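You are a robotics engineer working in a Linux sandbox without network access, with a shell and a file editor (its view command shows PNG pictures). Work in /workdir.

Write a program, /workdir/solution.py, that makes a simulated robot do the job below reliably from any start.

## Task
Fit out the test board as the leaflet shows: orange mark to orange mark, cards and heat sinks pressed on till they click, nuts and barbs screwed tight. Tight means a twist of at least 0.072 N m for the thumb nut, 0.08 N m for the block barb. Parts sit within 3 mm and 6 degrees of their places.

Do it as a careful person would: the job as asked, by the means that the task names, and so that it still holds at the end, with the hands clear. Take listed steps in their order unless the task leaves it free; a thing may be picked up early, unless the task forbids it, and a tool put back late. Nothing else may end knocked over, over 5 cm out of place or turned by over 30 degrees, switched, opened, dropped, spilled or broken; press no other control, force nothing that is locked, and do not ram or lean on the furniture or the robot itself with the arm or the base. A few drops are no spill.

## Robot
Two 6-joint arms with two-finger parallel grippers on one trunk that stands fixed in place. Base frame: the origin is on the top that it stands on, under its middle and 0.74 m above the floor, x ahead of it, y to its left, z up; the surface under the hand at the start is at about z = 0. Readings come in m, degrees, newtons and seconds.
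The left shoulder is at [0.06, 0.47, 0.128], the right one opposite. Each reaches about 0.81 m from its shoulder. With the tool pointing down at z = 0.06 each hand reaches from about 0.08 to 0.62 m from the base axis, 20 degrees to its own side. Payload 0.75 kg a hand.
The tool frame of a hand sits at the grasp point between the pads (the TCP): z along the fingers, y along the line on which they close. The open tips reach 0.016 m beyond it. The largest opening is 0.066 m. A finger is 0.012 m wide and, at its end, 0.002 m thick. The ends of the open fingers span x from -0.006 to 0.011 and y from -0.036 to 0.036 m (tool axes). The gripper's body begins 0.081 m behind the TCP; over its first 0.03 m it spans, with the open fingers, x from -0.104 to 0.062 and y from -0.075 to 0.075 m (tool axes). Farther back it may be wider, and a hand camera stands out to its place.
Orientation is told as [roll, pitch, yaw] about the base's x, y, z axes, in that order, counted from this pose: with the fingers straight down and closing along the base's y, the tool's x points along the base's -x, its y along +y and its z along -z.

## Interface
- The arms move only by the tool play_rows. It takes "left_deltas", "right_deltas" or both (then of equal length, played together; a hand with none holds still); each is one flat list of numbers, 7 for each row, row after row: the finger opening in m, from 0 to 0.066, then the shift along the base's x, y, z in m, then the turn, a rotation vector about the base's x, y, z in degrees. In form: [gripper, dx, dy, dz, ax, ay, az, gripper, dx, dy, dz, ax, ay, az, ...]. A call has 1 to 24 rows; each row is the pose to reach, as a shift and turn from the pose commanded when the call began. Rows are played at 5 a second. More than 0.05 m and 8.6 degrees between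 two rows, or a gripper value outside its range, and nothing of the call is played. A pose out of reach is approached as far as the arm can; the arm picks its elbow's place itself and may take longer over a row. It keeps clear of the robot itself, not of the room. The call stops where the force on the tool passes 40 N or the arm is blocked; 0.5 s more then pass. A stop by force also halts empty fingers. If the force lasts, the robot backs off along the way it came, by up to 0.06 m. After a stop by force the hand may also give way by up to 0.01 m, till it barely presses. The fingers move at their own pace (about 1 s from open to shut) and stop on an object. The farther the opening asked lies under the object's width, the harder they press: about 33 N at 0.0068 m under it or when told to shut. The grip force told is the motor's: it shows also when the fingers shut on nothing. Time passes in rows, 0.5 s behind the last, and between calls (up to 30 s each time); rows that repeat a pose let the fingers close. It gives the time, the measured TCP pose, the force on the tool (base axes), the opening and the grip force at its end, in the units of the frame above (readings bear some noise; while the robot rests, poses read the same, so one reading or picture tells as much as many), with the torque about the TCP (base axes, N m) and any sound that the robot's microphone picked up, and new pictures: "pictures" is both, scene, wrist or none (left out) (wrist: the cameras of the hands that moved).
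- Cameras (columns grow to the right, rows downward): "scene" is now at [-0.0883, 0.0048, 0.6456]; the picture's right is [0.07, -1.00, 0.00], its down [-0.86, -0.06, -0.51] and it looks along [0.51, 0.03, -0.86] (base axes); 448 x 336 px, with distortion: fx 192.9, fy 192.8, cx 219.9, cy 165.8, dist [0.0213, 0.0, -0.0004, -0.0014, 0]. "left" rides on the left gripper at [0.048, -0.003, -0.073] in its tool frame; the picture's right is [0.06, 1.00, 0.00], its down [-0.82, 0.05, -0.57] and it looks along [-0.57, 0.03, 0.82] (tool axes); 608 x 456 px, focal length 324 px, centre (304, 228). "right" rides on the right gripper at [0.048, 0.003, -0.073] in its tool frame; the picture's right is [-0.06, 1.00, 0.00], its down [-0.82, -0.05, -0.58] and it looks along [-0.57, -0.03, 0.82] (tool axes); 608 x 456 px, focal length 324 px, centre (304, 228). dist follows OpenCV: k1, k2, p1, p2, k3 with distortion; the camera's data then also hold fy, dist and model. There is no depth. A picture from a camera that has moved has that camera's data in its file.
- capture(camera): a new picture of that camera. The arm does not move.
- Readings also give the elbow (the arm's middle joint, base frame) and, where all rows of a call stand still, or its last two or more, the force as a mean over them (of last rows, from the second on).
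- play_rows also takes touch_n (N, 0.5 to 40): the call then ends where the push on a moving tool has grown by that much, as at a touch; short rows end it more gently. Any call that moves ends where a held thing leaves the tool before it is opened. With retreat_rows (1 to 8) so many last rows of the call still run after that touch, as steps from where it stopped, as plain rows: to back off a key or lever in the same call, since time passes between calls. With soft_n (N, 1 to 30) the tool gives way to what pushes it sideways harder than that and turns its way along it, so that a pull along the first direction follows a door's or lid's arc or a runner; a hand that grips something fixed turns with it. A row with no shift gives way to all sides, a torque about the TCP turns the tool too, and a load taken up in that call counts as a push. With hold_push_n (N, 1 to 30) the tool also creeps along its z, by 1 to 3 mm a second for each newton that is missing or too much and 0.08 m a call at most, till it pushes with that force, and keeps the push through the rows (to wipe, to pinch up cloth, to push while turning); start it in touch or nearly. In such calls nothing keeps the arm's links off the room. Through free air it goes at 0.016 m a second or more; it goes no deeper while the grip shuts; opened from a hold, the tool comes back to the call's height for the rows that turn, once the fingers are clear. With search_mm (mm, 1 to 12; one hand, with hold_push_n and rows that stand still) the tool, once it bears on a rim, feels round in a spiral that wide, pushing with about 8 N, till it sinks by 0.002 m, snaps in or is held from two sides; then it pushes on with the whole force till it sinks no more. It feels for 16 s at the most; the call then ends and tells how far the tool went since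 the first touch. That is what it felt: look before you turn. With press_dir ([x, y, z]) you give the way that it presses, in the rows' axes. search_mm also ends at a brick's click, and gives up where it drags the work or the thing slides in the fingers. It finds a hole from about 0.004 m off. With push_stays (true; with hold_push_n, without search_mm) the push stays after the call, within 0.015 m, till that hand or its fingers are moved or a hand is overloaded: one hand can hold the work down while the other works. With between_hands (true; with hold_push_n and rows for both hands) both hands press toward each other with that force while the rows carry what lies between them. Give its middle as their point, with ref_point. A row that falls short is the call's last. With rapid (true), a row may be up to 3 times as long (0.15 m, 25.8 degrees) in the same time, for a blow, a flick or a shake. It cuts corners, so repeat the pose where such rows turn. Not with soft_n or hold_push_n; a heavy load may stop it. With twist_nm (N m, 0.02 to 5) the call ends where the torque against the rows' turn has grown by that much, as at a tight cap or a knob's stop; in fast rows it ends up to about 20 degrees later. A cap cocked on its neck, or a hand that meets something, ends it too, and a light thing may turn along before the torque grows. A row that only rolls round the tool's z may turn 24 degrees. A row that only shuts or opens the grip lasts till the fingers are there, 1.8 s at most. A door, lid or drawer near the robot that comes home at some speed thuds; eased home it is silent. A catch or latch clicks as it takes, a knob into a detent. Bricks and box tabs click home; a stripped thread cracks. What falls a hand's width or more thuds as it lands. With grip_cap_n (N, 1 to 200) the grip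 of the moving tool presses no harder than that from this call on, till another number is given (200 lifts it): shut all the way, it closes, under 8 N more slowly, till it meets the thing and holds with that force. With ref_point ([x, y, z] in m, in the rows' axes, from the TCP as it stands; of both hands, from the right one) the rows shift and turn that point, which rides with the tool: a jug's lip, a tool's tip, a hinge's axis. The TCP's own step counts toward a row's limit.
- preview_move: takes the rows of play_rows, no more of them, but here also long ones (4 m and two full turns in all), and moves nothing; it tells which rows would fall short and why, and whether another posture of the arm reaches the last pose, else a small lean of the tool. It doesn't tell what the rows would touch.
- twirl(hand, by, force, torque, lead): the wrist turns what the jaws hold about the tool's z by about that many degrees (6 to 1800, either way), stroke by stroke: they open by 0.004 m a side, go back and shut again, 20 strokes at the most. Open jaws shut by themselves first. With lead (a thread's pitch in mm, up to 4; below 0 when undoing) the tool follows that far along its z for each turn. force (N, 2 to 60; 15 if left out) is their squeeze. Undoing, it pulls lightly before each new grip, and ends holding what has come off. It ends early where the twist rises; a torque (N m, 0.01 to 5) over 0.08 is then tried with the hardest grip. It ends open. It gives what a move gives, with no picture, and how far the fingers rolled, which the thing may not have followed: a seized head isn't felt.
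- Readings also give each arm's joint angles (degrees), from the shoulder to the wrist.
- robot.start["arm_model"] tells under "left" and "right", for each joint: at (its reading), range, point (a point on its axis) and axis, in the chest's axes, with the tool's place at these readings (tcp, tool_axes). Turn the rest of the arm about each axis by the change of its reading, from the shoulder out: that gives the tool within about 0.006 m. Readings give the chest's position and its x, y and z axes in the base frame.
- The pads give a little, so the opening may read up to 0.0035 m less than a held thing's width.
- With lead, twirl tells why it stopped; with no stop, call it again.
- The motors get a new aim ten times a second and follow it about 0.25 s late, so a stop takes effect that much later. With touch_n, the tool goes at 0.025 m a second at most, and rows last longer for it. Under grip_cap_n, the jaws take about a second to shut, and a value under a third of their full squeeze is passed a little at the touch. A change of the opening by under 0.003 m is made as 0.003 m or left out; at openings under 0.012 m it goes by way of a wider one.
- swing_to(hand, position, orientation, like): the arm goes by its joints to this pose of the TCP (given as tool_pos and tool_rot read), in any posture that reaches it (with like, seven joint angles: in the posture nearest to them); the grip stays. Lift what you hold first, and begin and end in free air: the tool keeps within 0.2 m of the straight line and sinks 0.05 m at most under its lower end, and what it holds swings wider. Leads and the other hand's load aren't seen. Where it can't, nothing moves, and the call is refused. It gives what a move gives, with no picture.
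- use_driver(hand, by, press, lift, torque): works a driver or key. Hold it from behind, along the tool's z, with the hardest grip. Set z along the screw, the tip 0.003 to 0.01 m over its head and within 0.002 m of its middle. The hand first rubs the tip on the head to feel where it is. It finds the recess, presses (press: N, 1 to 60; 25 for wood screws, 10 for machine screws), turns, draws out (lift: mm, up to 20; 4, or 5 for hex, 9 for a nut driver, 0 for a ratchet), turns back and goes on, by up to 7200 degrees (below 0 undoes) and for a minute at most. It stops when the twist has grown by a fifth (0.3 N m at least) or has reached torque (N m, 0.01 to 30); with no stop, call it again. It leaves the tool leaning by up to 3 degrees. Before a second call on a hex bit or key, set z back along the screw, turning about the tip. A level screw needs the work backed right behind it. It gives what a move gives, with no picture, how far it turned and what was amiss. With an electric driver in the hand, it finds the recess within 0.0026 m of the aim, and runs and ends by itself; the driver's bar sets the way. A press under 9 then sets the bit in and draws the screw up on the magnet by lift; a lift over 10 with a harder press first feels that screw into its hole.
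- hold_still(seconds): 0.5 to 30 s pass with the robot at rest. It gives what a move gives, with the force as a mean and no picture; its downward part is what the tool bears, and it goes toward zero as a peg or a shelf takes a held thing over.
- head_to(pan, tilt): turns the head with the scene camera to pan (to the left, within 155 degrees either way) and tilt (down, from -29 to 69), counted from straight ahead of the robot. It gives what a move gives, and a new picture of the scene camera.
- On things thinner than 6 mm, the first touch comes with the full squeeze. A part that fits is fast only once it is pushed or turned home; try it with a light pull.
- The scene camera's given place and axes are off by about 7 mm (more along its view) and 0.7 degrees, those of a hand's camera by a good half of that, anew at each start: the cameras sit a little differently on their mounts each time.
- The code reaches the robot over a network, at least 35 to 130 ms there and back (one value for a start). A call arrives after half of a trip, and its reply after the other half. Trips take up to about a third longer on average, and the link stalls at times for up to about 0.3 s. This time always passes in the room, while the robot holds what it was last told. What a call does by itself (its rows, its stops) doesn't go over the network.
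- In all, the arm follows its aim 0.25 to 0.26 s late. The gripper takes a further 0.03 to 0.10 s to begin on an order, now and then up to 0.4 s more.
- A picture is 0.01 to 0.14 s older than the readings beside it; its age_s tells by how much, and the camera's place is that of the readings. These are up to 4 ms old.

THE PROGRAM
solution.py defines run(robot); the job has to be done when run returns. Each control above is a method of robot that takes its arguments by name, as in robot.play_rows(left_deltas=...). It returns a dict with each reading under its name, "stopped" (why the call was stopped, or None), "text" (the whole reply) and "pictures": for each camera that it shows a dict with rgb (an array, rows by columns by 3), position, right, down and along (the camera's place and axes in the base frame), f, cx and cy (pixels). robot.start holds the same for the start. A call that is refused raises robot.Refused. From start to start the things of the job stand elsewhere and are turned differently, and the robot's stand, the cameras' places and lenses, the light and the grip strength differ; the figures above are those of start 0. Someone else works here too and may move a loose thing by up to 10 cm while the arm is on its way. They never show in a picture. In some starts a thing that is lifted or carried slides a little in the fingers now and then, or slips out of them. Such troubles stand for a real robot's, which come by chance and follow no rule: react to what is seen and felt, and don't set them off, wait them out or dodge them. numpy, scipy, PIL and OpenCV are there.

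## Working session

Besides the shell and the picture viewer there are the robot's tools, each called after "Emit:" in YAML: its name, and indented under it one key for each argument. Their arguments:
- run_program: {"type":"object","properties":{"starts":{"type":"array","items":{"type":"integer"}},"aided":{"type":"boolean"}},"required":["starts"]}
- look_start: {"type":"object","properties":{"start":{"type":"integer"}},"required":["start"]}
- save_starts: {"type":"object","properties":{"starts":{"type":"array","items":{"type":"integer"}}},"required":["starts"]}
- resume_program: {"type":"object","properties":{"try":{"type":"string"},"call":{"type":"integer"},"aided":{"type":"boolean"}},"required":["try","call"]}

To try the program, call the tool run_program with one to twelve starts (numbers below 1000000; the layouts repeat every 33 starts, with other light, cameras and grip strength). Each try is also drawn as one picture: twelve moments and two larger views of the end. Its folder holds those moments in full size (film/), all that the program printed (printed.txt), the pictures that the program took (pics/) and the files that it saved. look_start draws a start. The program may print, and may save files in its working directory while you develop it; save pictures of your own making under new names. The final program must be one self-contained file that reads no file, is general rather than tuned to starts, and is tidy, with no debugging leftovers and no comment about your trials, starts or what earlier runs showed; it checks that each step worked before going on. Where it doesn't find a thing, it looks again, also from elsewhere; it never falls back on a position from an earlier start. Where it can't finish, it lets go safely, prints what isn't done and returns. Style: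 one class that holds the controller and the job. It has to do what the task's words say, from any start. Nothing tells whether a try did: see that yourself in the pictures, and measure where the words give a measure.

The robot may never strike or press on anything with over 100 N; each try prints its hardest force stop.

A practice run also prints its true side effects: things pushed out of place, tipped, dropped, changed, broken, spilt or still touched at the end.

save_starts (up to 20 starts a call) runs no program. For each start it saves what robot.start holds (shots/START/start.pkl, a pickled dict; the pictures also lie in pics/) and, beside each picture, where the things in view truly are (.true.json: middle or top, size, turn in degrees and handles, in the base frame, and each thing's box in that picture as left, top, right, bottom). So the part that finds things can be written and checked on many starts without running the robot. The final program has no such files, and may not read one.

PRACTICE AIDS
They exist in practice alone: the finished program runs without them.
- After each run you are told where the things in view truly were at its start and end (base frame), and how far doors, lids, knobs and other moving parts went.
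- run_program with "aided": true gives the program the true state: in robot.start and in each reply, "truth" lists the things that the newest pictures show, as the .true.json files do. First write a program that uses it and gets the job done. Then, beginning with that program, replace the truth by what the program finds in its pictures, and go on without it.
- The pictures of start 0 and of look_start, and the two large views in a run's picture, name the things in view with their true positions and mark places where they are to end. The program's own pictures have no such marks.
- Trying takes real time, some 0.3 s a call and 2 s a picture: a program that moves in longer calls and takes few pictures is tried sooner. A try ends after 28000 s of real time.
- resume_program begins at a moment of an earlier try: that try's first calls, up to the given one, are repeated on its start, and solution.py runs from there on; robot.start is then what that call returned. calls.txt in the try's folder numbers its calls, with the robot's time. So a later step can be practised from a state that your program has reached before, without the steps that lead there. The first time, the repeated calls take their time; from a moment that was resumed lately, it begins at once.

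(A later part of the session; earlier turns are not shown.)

```bash
cd /workdir && cat src/22_room.py src/24_parts.py
```

```text
STUDS, MEMORY_ROWS = grid((44, -44), (40, -40)), (78, -78, 102, -102)
POSTS = [(92, 85), (92, 5), (92, -27), (92, -69), (-68, 29), (-68, -29)]
RACK_ROWS = (187, 219, 251, 283)


def slot(half):
    """A card slot along x, with a tower at each end."""
    return [box(2 * half, 8.4, (14, 21.7)), box((-half, 9 - half), 8.4, (14, 29.7)),
            box((half - 9, half), 8.4, (14, 29.7))]


def trough(outer, inner, floor, top):
    """A block with a groove; outer and inner are each a range in x and one in y."""
    (x0, x1), (y0, y1), (a0, a1), (b0, b1) = *outer, *inner
    return [box(*outer, (0, floor), seen=False), box((x0, a0), (y0, y1), (0, top)), box((a1, x1), (y0, y1), (0, top)),
            box((x0, x1), (y0, b0), (0, top)), box((x0, x1), (b1, y1), (0, top))]


BOARD = build([
    box((-92, 156), 268, (0, 5)), box((-82, 146), 244, (5, BOARD_TOP)), box(51.4, 44, (14, 17.8)),
    box((82, 102), (12, 78), (14, 16.5)), box((77, 107), (-63, -33), (14, 16.5)), box((-74, -62), 44, (14, 16.5)),
    box((82, 122), (107, 118), (14, 27)), box((82, 136), (-119, -106), (14, 29)),
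    *[drum(4, (14, 23.5), at) for at in POSTS], *[drum(8, (14, 26.8), at) for at in STUDS],
    *[drum(4, (14, 53.7), at) for at in STUDS], *placed(frame((134, 10, 0)) @ about(Z, np.pi / 2), slot(48.8)),
    *[piece for y in MEMORY_ROWS for piece in placed(frame(y * Y), slot(73))]], 3)
STORES = build([
    *[piece for y in RACK_ROWS for piece in trough(((-88, 72), (y - 16, y + 16)), ((-76, 60), (y - 4, y + 4)), 4, 18)],
    *trough(((105, 149), (172, 348)), ((116, 134), (184, 336)), 4, 28),
    box((-85, 59), (-348, -172), (0, 4)), box((-73, -49), (-221, -195), (0, 14)),
    *[drum(3.4, (0, 10), at) for at in grid((-13, 27), (-197, -239, -281, -323))],
    *[piece for y in (-272, -318) for piece in ring(22, 14.2, (0, 10), (-58, y))]], 3)
ROOM = build([box((-460, 440), (630, 640), (0, 3000)), box((432, 440), (-760, 640), (0, 3000)),
              box((-88, 160), (-760, -450), (0, 22)), box((-75, 145), (-760, -470), (0, 105)),
              box((215, 440), (-760, -580), (0, 280))], 200)
MAST = build([drum(96, (0, 50)), drum(80, (0, 110)), drum(60, (0, 900))], 200)
ARM_FOOT = build([drum(212, (-128, -116)), drum(136, (-128, -40)), box((-195, 0), 115, (-128, -55))], 200)
# The leaflet may stand anywhere in here until it has been seen.
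LEAFLET_ROOM = build([solid(np.vstack([grid((205, 440), (-250, 310), [0]), grid((398, 440), (-250, 310), [275])]))], 200)
TABLE = np.array([(-360, -440), (415, 595)])
MAP_CORNER, MAP_SHAPE = np.array([-460, -760]), (900, 1400)
MARGINS = (0.8, 3, 7, 14, 24)

# ------------------------------------------------------------------------------------ the hands

TIP, PAD_MIDDLE = 16.0, 3.2


def finger(side):
    """One finger with its inner face at y = 0. The marks are the lines of its outline that the camera sees."""
    body = np.array([(-1.7, 0, TIP), (8.2, 0, TIP), (-1.7, 1.8, TIP), (8.2, 1.8, TIP), (15.3, 13, -15), (-10, 13, -15),
                     (-22, 0, -57), (26, 0, -57), (-22, 26, -57), (26, 26, -57), *grid((-22, 26), (0, 26), [-74])])
    lines = np.array([(body[3], body[4]), (body[1], body[0]), (body[0], (-13.3, 2.8, -30))])
    flip, toward = np.array([1, side, 1]), unit((48, 0, -73))
    return build([solid(body * flip, seen=False)], 2), build(
        [box(1, 1, (-300, -299), seen=False), *[mark(line * flip, toward) for line in lines]], 2)


def outline_points(model, spacing):
    """Points all over a model, about that far apart."""
    dense = build([solid(piece.corners) for piece in model.pieces if piece.normal is None], spacing / 2)
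    points = np.vstack([dense.edges[:, :3], dense.skin[:, :3]])
    return np.vstack([model.corners, points[np.unique(np.floor(points / spacing), axis=0, return_index=True)[1]]])


FINGERS, FINGER_LINES = ({side: finger(side)[k] for side in (-1, 1)} for k in (0, 1))
PALM = build([box(44, 152, (-99, -73)), box((-104, 25), 50, (-137, -96)), box((20, 66), 44, (-112, -66)),
              box(64, 64, (-225, -130))], 200)
UPPER = build([box(44, 56, (110, 270)), box((-25, 85), 96, (255, 325))], 200)
FORE = build([box(50, 96, (-25, 90)), box(56, 64, (90, 325))], 200)
FINGER_POINTS = np.vstack([points[(points[:, 2] <= high) & (points[:, 2] > low)] for points, high, low in (
    (outline_points(FINGERS[1], 3.5), TIP, 6), (outline_points(FINGERS[1], 8), 6, -25),
    (outline_points(FINGERS[1], 16), -25, -80))])
PALM_POINTS, UPPER_POINTS, FORE_POINTS = outline_points(PALM, 26), outline_points(UPPER, 70), outline_points(FORE, 70)
HAND_MARKS = np.array([(0, 0, TIP), (0, 75, -75), (0, -75, -75)])


def hand_points(opening):
    """Points on the hand, and for each the least margin (a place in MARGINS) that it keeps."""
    one = FINGER_POINTS + opening / 2 * Y
    points = np.vstack([one, one * (1, -1, 1), PALM_POINTS])
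    return points, (points[:, 2] < 6).astype(int) + (points[:, 2] < -40)


def hand_bodies(tool, opening):
    return [(FINGERS[side], tool @ frame(side * opening / 2 * Y)) for side in (-1, 1)] + [(PALM, tool)]


def touching(points, margin, bodies):
    """Which points come nearer to one of the bodies (a model and its frame) than the margin."""
    hit, margin = np.zeros(points.shape[:-1], bool), np.broadcast_to(margin, points.shape[:-1])
    for model, T in bodies:
        corners = carry(T, model.corners)
        near = ((points > corners.min(0) - MARGINS[-1]) & (points < corners.max(0) + MARGINS[-1])).all(-1)
        if near.any():
            hit[near] |= distance_to(model, carry(invert(T), points[near])) < margin[near]
    return hit


def heap(heights, model, T):
    """Raises a height map (1 mm cells, heights in 0.1 mm) to the top of a model."""
    normals = model.planes[:, :3] @ T[:3, :3].T
    planes = np.float32(np.c_[normals, model.planes[:, 3] - normals @ T[:3, 3] - 0.2])
    solids = [piece for piece in model.pieces if piece.normal is None]
    for piece, own in zip(solids, np.split(planes, model.firsts[1:])):
        corners = carry(T, piece.corners)[:, :2] - MAP_CORNER
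        low, high = np.clip([corners.min(0), corners.max(0) + 2], 0, MAP_SHAPE).astype(int)
        x, y = (np.arange(low[k], high[k], dtype=np.float32) + MAP_CORNER[k] for k in (0, 1))
        top, bottom = np.full((2, len(x), len(y)), [[[3000]], [[-1000]]], np.float32)
        for a, b, c, d in own:
            level = -(a * x[:, None] + b * y + d) / (c if abs(c) > 1e-5 else 1e-5)
            top, bottom = (np.minimum(top, level), bottom) if c > -1e-5 else (top, np.maximum(bottom, level))
        window = heights[low[0]:high[0], low[1]:high[1]]
        window[:] = np.maximum(window, np.where(top >= bottom, 10 * top - 2, 0))


def cell_of(points):
    i = np.clip(points[..., 0] + np.float32(0.5 - MAP_CORNER[0]), 0, MAP_SHAPE[0] - 1).astype(np.int32)
    j = np.clip(points[..., 1] + np.float32(0.5 - MAP_CORNER[1]), 0, MAP_SHAPE[1] - 1).astype(np.int32)
    return i * MAP_SHAPE[1] + j


def height_at(heights, points):
    return heights.take(cell_of(points)) / 10


def with_margins(heights):
    """The height map grown by each of the margins."""
    sizes = [2 * round(0.85 * margin) + 1 for margin in MARGINS]
    return np.stack([cv2.dilate(heights, np.ones((size, size), np.uint8)) + np.int16(10 * margin)
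                     for size, margin in zip(sizes, MARGINS)])


# ------------------------------------------------------------------------------------ the parts

UPRIGHT, UPSIDE_DOWN = np.eye(4), about(Y, np.pi)
ON_SIDE, ON_OTHER_SIDE = about(Y, np.pi / 2), about(Y, -np.pi / 2)
LEANS = (30, 38, 45, 52, 60, 90)


def jaws(spot, across, width, depth, leans=(0,), inward=-Z, fits=0, cost=0.0, off=PAD_MIDDLE):
    """Grasps that close across a spot of a part, with the tips reaching that deep beyond it.

    The hand comes from inward, leaning about the closing line by each of the leans (degrees), to either side
    and with its camera on either side. A grasp that leans by no more than fits serves for fitting the part."""
    return [Record(tool=facing(about(unit(across), lean * DEG)[:3, :3] @ inward, flip * np.asarray(across), spot)
                   @ frame((-off, 0, depth - TIP)), width=width, fits=abs(lean) <= fits, cost=cost + abs(lean) / 90)
            for lean in {sign * lean for lean in leans for sign in (1, -1)} for flip in (1, -1)]


def spun(grasps):
    """The grasps at each twelfth of a half turn about a round part's axis."""
    return [Record(**{**vars(grasp), 'tool': about(Z, k * np.pi / 12) @ grasp.tool})
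            for grasp in grasps for k in range(12)]


def kind(name, pieces, grasps, seats, rests, folds=2, entry=8.0, **traits):
    """A kind of part, described as it sits on the board with its foot at the origin; its frame lies at its middle.

    folds: how often it looks alike in a turn about z (0: round). entry: how far it sinks from first touch to seat."""
    corners = np.vstack([piece.corners for piece in pieces])
    middle = frame((corners.min(0) + corners.max(0)) / 2)
    model = build(placed(invert(middle), pieces), float(np.clip(length(np.ptp(corners, axis=0)) / 40, 1, 3)))
    columns = {key: np.array([getattr(grasp, key) for grasp in grasps]) for key in ('tool', 'width', 'fits', 'cost')}
    return Record(name=name, model=model, seats=frame(np.array(seats, float)) @ middle, rests=np.array(rests),
                  folds=folds, entry=entry, foot=-middle[:3, 3], radius=length(model.corners).max(),
                  outline=outline_points(model, 9),
                  grasps=invert(middle) @ columns.pop('tool'), **columns, **traits)


def heat_sink(name, width, long, height, fins, colour, seat):
    ears = [piece for y in (-1, 1) for piece in ring(11, 4.6, (0, 2.7), (0, y * (long / 2 + 5)), colour)]
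    pieces = [box(width, long, (0, 2.8), colour), *ears, *[
        box((x - 0.75, x + 0.75), long, (2, height), colour) for x in np.linspace(-1, 1, fins) * (width - 1.5) / 2]]
    grasps = jaws((0, 0, height / 2), X, width, height / 2 - 3, (0, 15, 30), fits=30)
    grasps += jaws((0, 0, height / 2), X, width, 4, (45, 135, 180), fits=-1, cost=1)
    if long < 60:
        grasps += jaws((0, 0, height / 2 + 2), Y, long, 3.5, (0, *LEANS), fits=-1, cost=0.5)
    grasps += [grasp for x in (-1, 1) for grasp in jaws((0, 0, height / 2), Z, height, 4, (0, 30), x * X, -1, 2)]
    return kind(name, pieces, grasps, [seat], [UPRIGHT, ON_SIDE, UPSIDE_DOWN], way='press', push=25)


def processor():
    pieces = [box(45, 37.5, (0, 1.1), 'green'), box(38.5, 32.2, (0.5, 4.1), 'grey'),
              mark([(-18.5, 15.4, 4.1), (-5.8, 15.4, 4.1), (-18.5, 2.7, 4.1)], Z, 'orange')]
    grasps = [grasp for across, width, cost in ((Y, 37.5, 0), (X, 45, 0.3)) for below in (0.8, -0.2)
              for grasp in jaws((0, 0, 0), across, width, below, (0,), cost=cost + 0.8 - below)]
    grasps += jaws((0, 0, 1.6), Y, 32.2, 0, cost=2) + jaws((0, 0, 1.6), X, 38.5, 0, cost=2)
    grasps += jaws((0, 0, 1), Y, 37.5, 0, (180,), cost=1)
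    return kind('processor', pieces, grasps, [(0, 0, 17.8)], [UPRIGHT, UPSIDE_DOWN], folds=1, entry=2.5, way='lay')


def water_block():
    pieces = [rounded_box(52.2, 70.4, (5, 20), 3, 'grey'), box(52, 70, (0, 5.1), 'orange'),
              patch(42, 8, 20.9, colour='blue')]
    for y in (-22, 22):
        pieces += ring(20.7, 11.4, (19, 27.6), (0, y))[:2]
    for x, y in STUDS:
        pieces += ring(14, 5.1, (4.9, 7.5), (x, y), 'grey')
        pieces += placed(about(Z, np.arctan2(y, x)), [box((20, 54), 9.2, (4.9, 7.5), 'grey')])
    grasps = jaws((0, 0, 13), X, 52.2, 7, (0, 15, 30), fits=30) + jaws((0, 0, 10), X, 52.2, 4, (180,), cost=1)
    return kind('water block', pieces, grasps, [(0, 0, 21.9)], [UPRIGHT, UPSIDE_DOWN], entry=27, way='lay')


def round_grasps(width, height, depth, fits):
    """Along the axis, centred for twirling, and aslant or crosswise for standing the part up."""
    return spun(jaws((0, 0, height), Y, width, depth, (0,), off=0)
                + jaws((0, 0, height), Y, width, 3.5, (20, *LEANS, 135, 180), fits=fits, cost=0.5))


def spring():
    pieces = [*ring(12, 5, (16.8, 18), colour='grey')[:2], *ring(12, 5, (0, 1.2), colour='grey')[::2],
              drum(10.3, (0.5, 17.5), colour='grey')]
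    return kind('mounting spring', pieces, round_grasps(12, 9, 5, 20), [(x, y, 29.4) for x, y in STUDS],
                [UPRIGHT, ON_SIDE], folds=0, entry=24.5, way='lay')


def thumb_nut():
    pieces = [*ring(17.6, 4.8, (5, 16), colour='grey')[:2], *ring(11.6, 4.8, (0, 5.1), colour='grey')[::2]]
    return kind('thumb nut', pieces, round_grasps(17.6, 10.5, 7.5, 0), [(x, y, 45) for x, y in STUDS],
                [UPRIGHT, ON_SIDE, UPSIDE_DOWN], folds=0, entry=9, way='screw', pitch=0.7, torque=0.072)


def barb():
    pieces = [drum(12.6, (0, 5.5), colour='gold'), drum(20, (4.7, 15.8), colour='gold'),
              solid(np.vstack([circle(12.6, 15), circle(12.6, 24.5), circle(10.2, 29)]), 'gold'),
              mark(circle(9.2, 29), Z), mark(circle(9.6, 0), -Z)]
    return kind('block barb', pieces, round_grasps(20, 10.2, 3.5, 0), [(0, y, 44.8) for y in (22, -22)],
                [UPRIGHT, ON_SIDE], folds=0, entry=5, way='screw', pitch=1.3, torque=0.08)


def memory_stick():
    pieces = [box((-46, 63), 6.6, (7, 36), 'grey'), box((-63, -46.1), 6.8, (7, 36), 'orange'),
              box(133.4, 1.3, (0, 31), 'dark'), *[patch((x - 0.8, x + 0.8), 6.6, 36) for x in np.linspace(-36, 53, 10)]]
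    grasps = [grasp for x in (0, -20, 20) for grasp in jaws((x, 0, 28), Y, 6.8, 7, (0, 15, 30), fits=30, cost=abs(x) / 15)]
    grasps += [grasp for x in (-52, 52) for grasp in jaws((x, 0, 27), Y, 6.8, 6, (0, 25, 50, 90), fits=-1, cost=0.5)]
    grasps += [grasp for x in (-40, 0, 40) for y in (-1, 1) for grasp in jaws((x, 0, 18), Z, 36, 2, (0,), y * Y, -1, 1)]
    return kind('memory stick', pieces, grasps, [(0, y, 16) for y in MEMORY_ROWS],
                [about(X, np.pi / 2), about(X, -np.pi / 2)], folds=1, entry=14, way='press', push=30)


def graphics_card():
    face = frame((0, 0, 39.3), np.array([Y, -Z, -X]).T)
    fans = [mark(circle(size, 15.7, (y, 0)), Z, colour) for y in (-34, 34) for size, colour in ((42, 'dark'), (14, None))]
    pieces = [box(1.6, 150, (13.9, 64), 'dark'), box(1.6, 85, (7.9, 14.4), 'dark'), box(1.6, 85, (0, 8), 'gold'),
              *placed(face, [rounded_box(141.6, 49.2, (0.7, 15.7), 2, 'red'), *fans])]
    grasps = [grasp for y in (0, -20, 20)
              for grasp in jaws((-7.45, y, 54), X, 16.5, 9, (0, 15, 30), fits=30, cost=abs(y) / 15)]
    grasps += [grasp for y in (-55, 55) for grasp in jaws((-7.45, y, 50), X, 16.5, 9, (0, 45, 90), fits=-1, cost=1)]
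    grasps += [grasp for y in (-53, 53) for x in (-1, 1)
               for grasp in jaws((-7.45, y, 39), Z, 50, 6, (0, 20), x * X, -1, 1)]
    return kind('graphics card', pieces, grasps, [(134, 10, 16)], [ON_OTHER_SIDE, ON_SIDE], folds=1, entry=14,
                way='press', push=30)


# In the leaflet's order.
KINDS = [processor(), heat_sink('long heat sink', 22, 70, 13, 6, 'grey', (92, 45, 16.5)),
         heat_sink('square heat sink', 32, 32, 15, 9, 'gold', (92, -48, 16.5)),
         heat_sink('narrow heat sink', 14, 48, 20, 4, 'blue', (-68, 0, 16.5)),
         water_block(), spring(), thumb_nut(), barb(), memory_stick(), graphics_card()]
LEAFLET = build([solid(np.vstack([grid((-96, 96), (-210, 210), [-132]), grid([93], (-210, 210), [133])]), 'grey')], 6)
```

```bash
cd /workdir && cat src/20_pads.py | cut -c1-200 | head -40; cat src/30_camera.py src/35_fit.py src/40_search.py
```

```text
# ------------------------------------------------------------------------------------ the board and the room

BOARD_TOP = 14.8
# x, y of the solder pads in the board's print; the cameras find their place by them.
PADS = np.array("""
-78.6 -101.8 -79.5 -98.4 -79.5 -95.9 -76.0 -26.3 -79.7 7.6 -77.5 16.5 -78.3 55.8 -76.0 63.7 -76.6 66.1 -73.6 -88.6
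-72.1 -72.4 -72.1 -69.6 -73.3 -57.1 -65.2 -45.5 -65.2 -39.6 -66.2 -32.2 -72.8 63.9 -71.0 68.1 -59.7 -96.0 -62.7 -89.5
-58.6 -73.0 -55.9 -73.0 -64.2 -61.8 -55.4 -56.1 -63.0 -26.7 -56.5 -22.5 -59.5 -15.4 -56.3 8.4 -52.0 -90.7 -46.2 -60.2
-51.4 -45.4 -48.8 -40.7 -46.4 -17.8 -51.8 31.3 -48.3 33.9 -51.2 66.9 -41.4 -116.6 -37.4 -110.1 -38.9 -92.4 -43.2 -92.4
-42.8 -58.4 -36.2 -39.6 -42.7 -34.7 -43.0 -28.9 -35.7 -28.9 -35.6 -21.4 -40.4 -20.5 -37.4 -14.7 -42.7 4.0 -42.1 23.3
-41.8 28.9 -36.7 39.3 -36.9 64.0 -43.3 67.0 -37.3 89.5 -32.2 -69.1 -29.6 -69.1 -28.3 -55.2 -25.7 -55.2 -31.2 -45.1
-30.9 -39.6 -30.8 -5.5 -28.5 -2.9 -31.3 -2.9 -26.7 1.0 -28.0 16.5 -26.9 48.2 -29.3 66.4 -19.6 -117.4 -22.2 -117.4
-18.7 -66.4 -20.9 -59.5 -18.0 -43.6 -17.6 -38.7 -15.6 31.6 -19.9 50.5 -21.8 52.4 -24.4 52.5 -19.5 66.0 -12.5 -71.9
-14.5 -65.5 -14.6 -59.2 -8.4 -59.1 -10.8 -54.3 -7.7 -41.7 -9.4 -40.0 -10.5 -23.4 -9.7 25.8 -10.9 31.4 -9.8 54.5 -11.5
59.0 -14.5 63.4 -12.8 69.7 -3.8 -109.7 -3.6 -94.3 -1.3 -90.5 -3.7 -73.1 -0.6 -69.2 1.3 -33.5 4.0 -33.5 2.7 -29.8 -4.9
35.0 3.6 44.0 2.6 91.1 -3.0 91.1 5.7 -117.2 5.7 -69.4 13.2 -30.4 14.6 -23.9 8.5 -23.4 6.4 23.5 14.2 36.5 9.8 41.0 7.0
51.1 7.0 53.6 24.5 -59.7 24.2 -48.9 17.9 -34.8 23.8 -24.3 23.7 49.0 19.8 50.0 19.8 52.7 18.9 59.7 21.6 59.7 32.4 -97.1
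26.7 -68.5 28.0 -35.9 34.1 -34.4 26.4 -24.3 34.5 17.7 33.1 35.1 31.0 41.3 34.4 63.6 31.5 69.6 31.4 72.3 38.6 -119.5
36.8 -34.4 40.9 -8.7 38.8 -3.1 38.7 -0.4 42.6 0.6 42.9 24.6 41.5 29.4 41.5 32.1 36.3 36.1 39.7 40.7 36.2 41.4 40.7
43.7 41.5 89.5 51.3 -117.8 53.2 -89.8 53.2 -87.1 47.3 -86.9 54.6 -72.7 48.0 -66.1 50.7 -66.1 48.7 13.2 49.0 31.3 46.4
31.3 51.0 35.5 53.9 64.4 50.1 89.1 57.2 -88.6 64.0 -70.2 59.5 -61.7 64.4 -61.6 56.9 -48.7 63.7 -31.0 56.1 -30.8 55.6
-26.0 55.8 -23.4 63.6 -23.2 59.8 1.9 64.4 4.2 63.9 33.4 63.9 36.0 57.8 65.0 57.7 69.4 62.2 73.5 64.8 97.2 69.5 -58.1
70.1 -45.9 67.4 -45.9 72.6 -34.9 72.6 -32.4 70.3 63.5 68.6 92.8 82.2 -98.1 81.4 -65.6 79.4 -31.2 80.2 32.4 80.2 35.0
78.9 62.6 76.6 92.8 89.0 -102.9 86.6 -31.4 89.4 -25.6 94.7 -24.8 93.2 -0.6 88.9 4.5 89.0 6.9 85.7 9.8 101.9 -79.3
102.0 -76.4 98.4 -25.5 95.8 -0.6 98.9 1.5 104.2 8.6 95.5 86.3 98.0 89.6 98.0 92.1 113.1 -100.8 111.6 -86.9 114.3 -61.6
112.6 -31.5 112.6 -28.8 108.2 -27.8 110.3 -22.1 107.6 -22.1 110.0 8.6 110.0 14.4 106.0 69.1 112.3 71.3 112.4 77.1
110.4 104.7 121.2 -65.5 121.5 -25.3 116.8 -4.3 119.2 9.7 116.6 9.8 121.1 13.8 119.6 24.0 115.7 30.3 119.9 31.3 115.7
33.0 122.3 41.3 116.7 41.6 118.7 57.8 118.8 60.5 118.1 71.3 118.1 77.1 126.3 -94.2 129.7 -88.9 133.5 -70.7 128.2 -62.2
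133.0 -56.5 130.8 -53.7 131.8 -43.3 125.6 22.8 125.4 30.3 127.1 37.2 132.7 64.3 125.6 72.6 131.2 73.9 129.6 86.1 132.3
86.1 125.5 105.2 136.0 -101.7 142.4 -82.5 137.8 77.5 141.8 84.0 143.4 91.3 139.0 107.7
""".split(), float).reshape(-1, 2)


# ------------------------------------------------------------------------------------ pictures

def project(view, points):
    """Pixels and depths of world points (... x 3)."""
    local = (points - view.pose[:3, 3]) @ view.pose[:3, :3]
    return local[..., :2] / np.maximum(local[..., 2:], 1.0) * view.f + view.centre, local[..., 2]


def on_level(view, pixels, height):
    """Where the rays through the pixels meet the level plane at that height."""
    flat = (np.asarray(pixels, float) - view.centre) / view.f
    rays = flat @ view.pose[:3, :2].T + view.pose[:3, 2]
    return view.pose[:3, 3] + rays * ((height - view.pose[2, 3]) / np.minimum(rays[..., 2:], -1e-3))


def from_above(view, image, corner, shape, cell, height):
    """The image laid on a level plane: rows run along x and columns along y, from the corner."""
    plane = np.array([[0, cell, corner[0]], [cell, 0, corner[1]], [0, 0, height]], float)
    plane[:, 2] -= view.pose[:3, 3]
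    lens = np.array([[view.f, 0, view.centre[0]], [0, view.f, view.centre[1]], [0, 0, 1]])
    return cv2.warpPerspective(image, lens @ view.pose[:3, :3].T @ plane, (shape[1], shape[0]),
                               flags=cv2.INTER_LINEAR | cv2.WARP_INVERSE_MAP)


def is_green(rgb):
    rgb = rgb.astype(np.float32)
    return (rgb[..., 1] > 1.1 * rgb[..., 0]) & (rgb[..., 1] > 1.04 * rgb[..., 2]) & (rgb[..., 1] > 25)


def bright_pads(view, slack):
    """Small bright spots on green ground, as points on the board's plane."""
    cell, corner = 0.4, np.array([-90.0, -130.0]) - slack
    shape = ((np.array([240, 260]) + 2 * slack) / cell).astype(int)
    flat = from_above(view, view.rgb, corner, shape, cell, BOARD_TOP)
    red = flat[..., 0].astype(np.float32)
    spot = np.log((cv2.GaussianBlur(red, (0, 0), 2) + 12) / (cv2.GaussianBlur(red, (0, 0), 6) + 12))
    ground = is_green(cv2.medianBlur(flat[::4, ::4].copy(), 5))
    i, j = np.nonzero(((spot == cv2.dilate(spot, np.ones((5, 5)))) & (spot > 0.05))[1:-1, 1:-1])
    i, j = np.array([i + 1, j + 1])[:, ground[(i + 1) // 4, (j + 1) // 4]]
    di, dj = (spot[i + 1, j] - spot[i - 1, j]) / 2, (spot[i, j + 1] - spot[i, j - 1]) / 2
    ii, jj = spot[i + 1, j] + spot[i - 1, j] - 2 * spot[i, j], spot[i, j + 1] + spot[i, j - 1] - 2 * spot[i, j]
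    ij = (spot[i + 1, j + 1] + spot[i - 1, j - 1] - spot[i + 1, j - 1] - spot[i - 1, j + 1]) / 4
    det = np.maximum(ii * jj - ij * ij, 1e-12)
    peaks = np.c_[i - (jj * di - ij * dj) / det, j - (ii * dj - ij * di) / det]
    return peaks[det > 0.12 * (ii + jj) ** 2] * cell + corner


def match_pads(spots, slack):
    """Lays the spots on the board's pads by the turn, scale and shift that most of them vote for."""
    if slack > 15:
        middle = spots[np.argmax((length(spots[:, None] - spots) < 45).sum(1))]
        trials = grid(np.arange(-10, 10.1, 1.25) * DEG, np.arange(0.86, 1.15, 0.02))
    else:
        middle, trials = np.median(spots, 0), grid([0], [1])
    near = np.argsort(length(spots - middle))[:45 if slack > 15 else 120]
    best, bins = (0, None), int(2 * slack) + 1
    for angle, scale in trials:
        moved = middle + scale * (spots - middle) @ about(Z, angle)[:2, :2].T
        votes = np.round((PADS[:, None] - moved[near]).reshape(-1, 2) + slack).astype(int)
        votes = votes[((votes >= 0) & (votes < bins)).all(1)]
        count = np.bincount(votes[:, 0] * bins + votes[:, 1], minlength=bins ** 2).reshape(bins, bins)
        count = cv2.GaussianBlur(count.astype(np.float32), (3, 3), 0.8)
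        if count.max() > best[0]:
            best = count.max(), moved + np.unravel_index(count.argmax(), count.shape) - slack
    return best[1], near


def pixel_slopes(view, points, pivot):
    """How the pixels of world points move when the points shift, and turn about the pivot (n x 2 x 6)."""
    pixels, depth = project(view, points)
    flat = (pixels - view.centre) / view.f
    shift = (view.pose[:3, :2].T - flat[..., None] * view.pose[:3, 2]) * (view.f / depth)[:, None, None]
    return np.concatenate([shift, np.cross((points - pivot)[:, None], shift)], -1)


def locate_by_pads(view, slack):
    """The camera's frame and its covariance from the pads that it sees, or None.

    slack: how far (mm) the pads may lie from where the view's present frame expects them."""
    spots = bright_pads(view, slack)
    if len(spots) < 14:
        return None
    pixels = project(view, np.c_[spots, np.full(len(spots), BOARD_TOP)])[0]
    laid, near = match_pads(spots, slack)
    if laid is None:
        return None
    trial, tree = Record(**vars(view)), cKDTree(PADS)
    leeway = np.diag(np.r_[[slack] * 3, [slack / 300] * 3] ** -2.0)
    for k, limit in enumerate((1.4, 1.4, 1.4, 1.0, 0.8, 0.6)):
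        distance, index = tree.query(laid)
        used = distance < limit
        if k == 0:
            used &= np.isin(np.arange(len(spots)), near)
        if used.sum() < 10:
            return None
        points = np.c_[PADS[index[used]], np.full(used.sum(), BOARD_TOP)]
        for _ in range(3):
            miss = pixels[used] - project(trial, points)[0]
            slope = -pixel_slopes(trial, points, trial.pose[:3, 3])
            weight = 1 / 0.25 ** 2 / (1 + (length(miss) / (0.4 + np.median(length(miss)))) ** 2)
            normal = np.einsum('n,nai,naj->ij', weight, slope, slope) + leeway
            right = np.einsum('n,nai,na->i', weight, slope, miss) + leeway @ gap(view.pose, trial.pose)
            trial.pose = nudged(trial.pose, np.linalg.solve(normal, right))
        laid = on_level(trial, pixels, BOARD_TOP)[:, :2]
    if used.sum() < max(14, 0.35 * len(spots)):
        return None
    return trial.pose, np.linalg.inv(normal)


# ------------------------------------------------------------------------------------ fitting models to pictures

def tone_of(view):
    """The picture, slightly smoothed. Also notes its grain."""
    if not hasattr(view, 'tone'):
        view.tone = cv2.GaussianBlur(view.rgb, (0, 0), 0.7)
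        steps = np.diff(view.tone[:160:2, ::4].astype(float), axis=0)
        view.grain = float(np.mean(np.sort(length(steps), None)[:steps.size // 5])) / 2 + 0.1
    return view.tone


def edge_strength(view, slope, brightness):
    """From 0 to 1: how sure a slope of the tone is an edge, in shade as in light."""
    slope = np.maximum(slope - 0.7 * view.grain, 0)
    return slope / (slope + 1.5 * view.grain + 0.015 * (brightness + 25))


def unhidden(view, points, blockers):
    pixels, depth = project(view, points)
    clear = (depth > 20) & ((pixels > 3) & (pixels < np.array(view.rgb.shape[1::-1]) - 4)).all(1)
    for model, T in blockers:
        back = invert(T)
        clear[clear] = ~hidden_by(model, (back @ view.pose)[:3, 3], carry(back, points[clear]))
    return clear


def edges_in_view(model, T, view, blockers=()):
    """The model's visible edge points: places, pixels, normals in the picture, and lengths in pixels."""
    edges = model.edges
    sight = unit((invert(T) @ view.pose)[:3, 3] - edges[:, :3])
    left, right = (sight * edges[:, 6:9]).sum(1), (sight * edges[:, 9:12]).sum(1)
    edges = edges[np.where(edges[:, 12] > 0, left * right < 0, np.maximum(left, right) > 0.12)]
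    edges = edges[unhidden(view, carry(T, edges[:, :3]), [(model, T), *blockers])]
    points = carry(T, edges[:, :3])
    pixels = project(view, points)[0]
    along = project(view, points + (edges[:, 3:6] * edges[:, 13:]) @ T[:3, :3].T)[0] - pixels
    return points, pixels, unit(along)[:, ::-1] * (1, -1), length(along)


def edge_profiles(view, pixels, normals, reach):
    """The edges that cross each point's normal within reach: offsets and strengths from 0 to 1."""
    offsets = np.arange(-reach - 2, reach + 3, dtype=float)
    spots = (pixels[:, None, None] + offsets[:, None, None] * normals[:, None, None]
             + np.array([-1.0, 0, 1])[:, None] * (normals[:, ::-1] * (1, -1))[:, None, None]).astype(np.float32)
    tone = cv2.remap(tone_of(view), spots.reshape(len(pixels), -1, 2), None, cv2.INTER_LINEAR,
                     borderMode=cv2.BORDER_REPLICATE).reshape(len(pixels), -1, 3, 3).astype(np.float32)
    across = length((tone[:, 2:] - tone[:, :-2]).mean(2)) / 2
    sideways = length(tone[:, 1:-1, 2] - tone[:, 1:-1, 0])[:, 1:-1] / 2
    before, here, after = across[:, :-2], across[:, 1:-1], across[:, 2:]
    peak = (here > before) & (here >= after)
    fine = np.where(peak, (after - before) / np.maximum(4 * here - 2 * before - 2 * after, 1e-9), 0)
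    return offsets[2:-2] + fine, peak * edge_strength(view, here - 0.8 * sideways, tone[:, 2:-2, 1, 1])


def fit_edges(sights, T, doubt, prior=None, reaches=(4, 2, 2)):
    """Lays a model's edges on those in the pictures.

    sights: (model, view, blockers) for each picture; doubt: the covariance of the prior frame.
    Gives the frame, its covariance and the share of the edges that the pictures bear out."""
    prior, stiffness = T if prior is None else prior, np.linalg.inv(doubt)
    normal, share = stiffness, 0.0
    for reach in reaches:
        rows = []
        for model, view, blockers in sights:
            points, pixels, normals, sizes = edges_in_view(model, T, view, blockers)
            if len(points):
                slopes = np.einsum('na,nai->ni', normals, pixel_slopes(view, points, T[:3, 3]))
                rows.append((slopes, sizes, *edge_profiles(view, pixels, normals, reach)))
        if not rows:
            return T, doubt, 0.0
        slopes, sizes, offsets, strengths = (np.concatenate(column) for column in zip(*rows))
        step, pull, each = np.zeros(6), gap(prior, T), np.arange(len(slopes))
        for width in np.geomspace(0.55 * reach, 0.6, 5):
            misses = offsets - (slopes @ step)[:, None]
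            votes = strengths * np.exp(-0.5 * (misses / width) ** 2)
            best = votes.argmax(1)
            weight = votes[each, best] * strengths[each, best] * sizes / 8 / 0.4 ** 2
            normal = stiffness + slopes.T @ (weight[:, None] * slopes)
            step = np.linalg.solve(normal, stiffness @ pull + slopes.T @ (weight * offsets[each, best]))
        T, share = nudged(T, step), sizes @ votes[each, best] / sizes.sum()
    return T, np.linalg.inv(normal), share


def doubt_of(shift, degrees):
    """A covariance from the spreads along and about the three axes."""
    return np.diag(np.r_[np.broadcast_to(shift, 3), np.broadcast_to(degrees, 3) * DEG] ** 2)


# ------------------------------------------------------------------------------------ searching pictures for models

def colour_names(rgb):
    """Each pixel's place in COLOURS, with the light's cast taken out."""
    logs = np.log(cv2.GaussianBlur(rgb, (0, 0), 0.8) + np.float32(6))
    red, blue, bright = logs[..., 0] - logs[..., 1], logs[..., 2] - logs[..., 1], logs.max(-1)
    pale = (np.abs(red) < 0.12) & (np.abs(blue + 0.03) < 0.18) & (bright > 4.4)
    if pale.mean() > 0.05:
        red, blue = red - np.median(red[pale]), blue - np.median(blue[pale])
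    rules = {'blue': (blue > 0.13) & (red < -0.18), 'green': (red < -0.14) & (blue < 0.08),
             'red': (red > 0.4) & (blue > -0.25), 'orange': (red > 0.34) & (blue < -0.25), 'gold': blue < -0.55,
             'dark': bright < 4.3, 'grey': (np.abs(red) < 0.14) & (np.abs(blue + 0.04) < 0.24)}
    return np.select(list(rules.values()), [COLOURS.index(name) for name in rules]).astype(np.uint8)


def outline_mask(view, bodies, rim=3):
    """The pixels that the bodies cover, and a rim around them."""
    mask = np.zeros(view.rgb.shape[:2], np.uint8)
    for model, T in bodies:
        for piece in model.pieces:
            corners = carry(T, piece.corners)
            depth = project(view, corners)[1]
            front = depth > 12
            share = ((depth[front, None] - 12) / (depth[front, None] - depth[~front]))[..., None]
            cut = (1 - share) * corners[front, None] + share * corners[~front]
            if front.any():
                pixels = project(view, np.vstack([corners[front], cut.reshape(-1, 3)]))[0]
                cv2.fillConvexPoly(mask, cv2.convexHull(pixels.round().astype(np.int32)), 1)
    return cv2.dilate(mask, np.ones((2 * rim + 1, 2 * rim + 1), np.uint8)) > 0


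def prepare(view):
    """Adds the maps that a search reads: the edges' doubled directions at two scales, and the colours."""
    if hasattr(view, 'fields'):
        return
    tone = tone_of(view).astype(np.float32)
    across, down = cv2.Sobel(tone, -1, 1, 0, scale=1 / 8), cv2.Sobel(tone, -1, 0, 1, scale=1 / 8)
    add = lambda image: cv2.transform(image, np.ones((1, 3)))
    doubled = np.dstack([add(across * across - down * down), add(2 * across * down)])
    size = cv2.magnitude(doubled[..., 0], doubled[..., 1]) + 1e-6
    covered = outline_mask(view, view.blockers)
    covered[[0, -1]] = covered[:, [0, -1]] = True
    strength = edge_strength(view, np.sqrt(size), tone[..., 1]) ** 2 * ~covered
    edges = np.dstack([doubled * (strength / size)[..., None], strength])
    view.fields = []
    for blur in (3.0, 1.0):
        spread = cv2.GaussianBlur(edges, (0, 0), blur)
        view.fields.append((127 * spread[..., :2] / (spread[..., 2:] + 0.16 / blur)).astype(np.int8).reshape(-1, 2))
    view.busy = cv2.blur(strength, (9, 9)) > 0.03
    view.colours = np.where(covered, 255, colour_names(view.rgb)).astype(np.uint8)


def pixel_index(view, flat):
    """Where the rays (x / z and y / z in the camera's frame) fall in the flattened picture."""
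    rows, columns = view.rgb.shape[:2]
    u, v = flat[0] * view.f + np.float32(view.centre[0] + 0.5), flat[1] * view.f + np.float32(view.centre[1] + 0.5)
    return np.clip(v, 0, rows - 1).astype(np.int32) * columns + np.clip(u, 0, columns - 1).astype(np.int32)


def aspects_of(model):
    """For 8 x 16 directions of sight: some of the model's visible edge points and of its coloured spots."""
    if not hasattr(model, 'aspects'):
        random, edges, skin = np.random.default_rng(0), model.edges, model.skin[model.skin[:, 6] > 0]
        edges, skin, lines, spots = random.permutation(edges)[:1200], random.permutation(skin)[:300], [], []
        for polar, azimuth in (grid(range(8), range(-8, 8)) + 0.5) * np.pi / 8:
            sight = np.array([np.sin(polar) * np.cos(azimuth), np.sin(polar) * np.sin(azimuth), np.cos(polar)])
            left, right = edges[:, 6:9] @ sight, edges[:, 9:12] @ sight
            seen = edges[np.where(edges[:, 12] > 0, left * right < 0, np.maximum(left, right) > 0.12)][:300]
            seen = seen[~hidden_by(model, 2000 * sight, seen[:, :3])]
            share = np.cumsum(seen[:, 13] * length(np.cross(seen[:, 3:6], sight)))
            lines.append(seen[np.searchsorted(share, (np.arange(56) + 0.5) / 56 * share[-1]), :6])
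            seen = skin[skin[:, 3:6] @ sight > 0.25]
            spots.append(np.resize(seen[~hidden_by(model, 2000 * sight, seen[:, :3])][:, [0, 1, 2, 6]], (24, 4)))
        model.aspects = np.float32(lines).transpose(0, 2, 1).copy(), np.float32(spots).transpose(0, 2, 1).copy()
    return model.aspects


def likeness(model, poses, views, fine):
    """How well the pictures bear out the model at each pose, by its edges and by its colours (each up to 1)."""
    lines, spots = aspects_of(model)
    sums = np.zeros((4, len(poses)))
    for view in views:
        prepare(view)
        local = np.float32(invert(view.pose) @ poses)
        ahead = np.flatnonzero((local[:, 2, 3] > 30) & (np.abs(local[:, :2, 3]) < local[:, 2:3, 3] * (1.1, 0.8)).all(1))
        axes, place = local[ahead, :3, :3], local[ahead, :3, 3:]
        sight = unit(-(place * axes).sum(1))
        aspect = ((np.arccos(0.9999 * sight[:, 2]) * 8 / np.pi).astype(int) * 16
                  + (np.arctan2(sight[:, 1], sight[:, 0]) * 7.999 / np.pi + 8).astype(int))
        weight = np.minimum(200 / length(place[..., 0]), 1.3) ** 2
        x, y, z = (axes @ lines[aspect, :3] + place).transpose(1, 0, 2)
        dx, dy, dz = (axes @ lines[aspect, 3:]).transpose(1, 0, 2)
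        x, y = x / np.maximum(z, 1), y / np.maximum(z, 1)
        dx, dy, index = dx - x * dz, dy - y * dz, pixel_index(view, (x, y))
        field = view.fields[fine].take(index, 0)
        match = (field[..., 0] * (dy * dy - dx * dx) - field[..., 1] * (2 * dx * dy)) / (dx * dx + dy * dy + 1e-6)
        shown = view.colours.take(index) < 255
        x, y, z = (axes @ spots[aspect, :3] + place).transpose(1, 0, 2)
        names = view.colours.take(pixel_index(view, (x / np.maximum(z, 1), y / np.maximum(z, 1))))
        sums[:, ahead] += weight * [(match * shown).mean(1) / 127, shown.mean(1),
                                    (names == spots[aspect, 3]).mean(1), (names < 255).mean(1)]
    return sums[0] / (sums[1] + 0.15), sums[2] / (sums[3] + 0.15)


def climb(score, poses, spread, random, settle=None, rounds=6, keep=5):
    """Improves the best of the poses by random steps of falling size. Gives the poses and their scores."""
    values, starts = score(poses, 0), []
    for _ in range(keep):
        starts.append(poses[np.argmax(values)])
        near = (length(poses[:, :3, 3] - starts[-1][:3, 3]) < 2 * spread[0]) & (
            (poses[:, :3, :3] * starts[-1][:3, :3]).sum((1, 2)) > 2.2)
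        values = np.where(near, -9, values)
    poses = np.array(starts)
    for k in range(rounds):
        steps = random.normal(size=(keep, 60, 6)) * spread * 0.72 ** k * random.uniform(0.2, 1, (keep, 60, 1))
        steps[:, 0] = 0
        trials = nudged(poses[:, None], steps).reshape(-1, 4, 4)
        trials = settle(trials) if settle else trials
        values = score(trials, int(k >= rounds // 2)).reshape(keep, -1)
        poses = trials.reshape(keep, -1, 4, 4)[np.arange(keep), values.argmax(1)]
    order = np.argsort(-values.max(1))
    return poses[order], values.max(1)[order]
```

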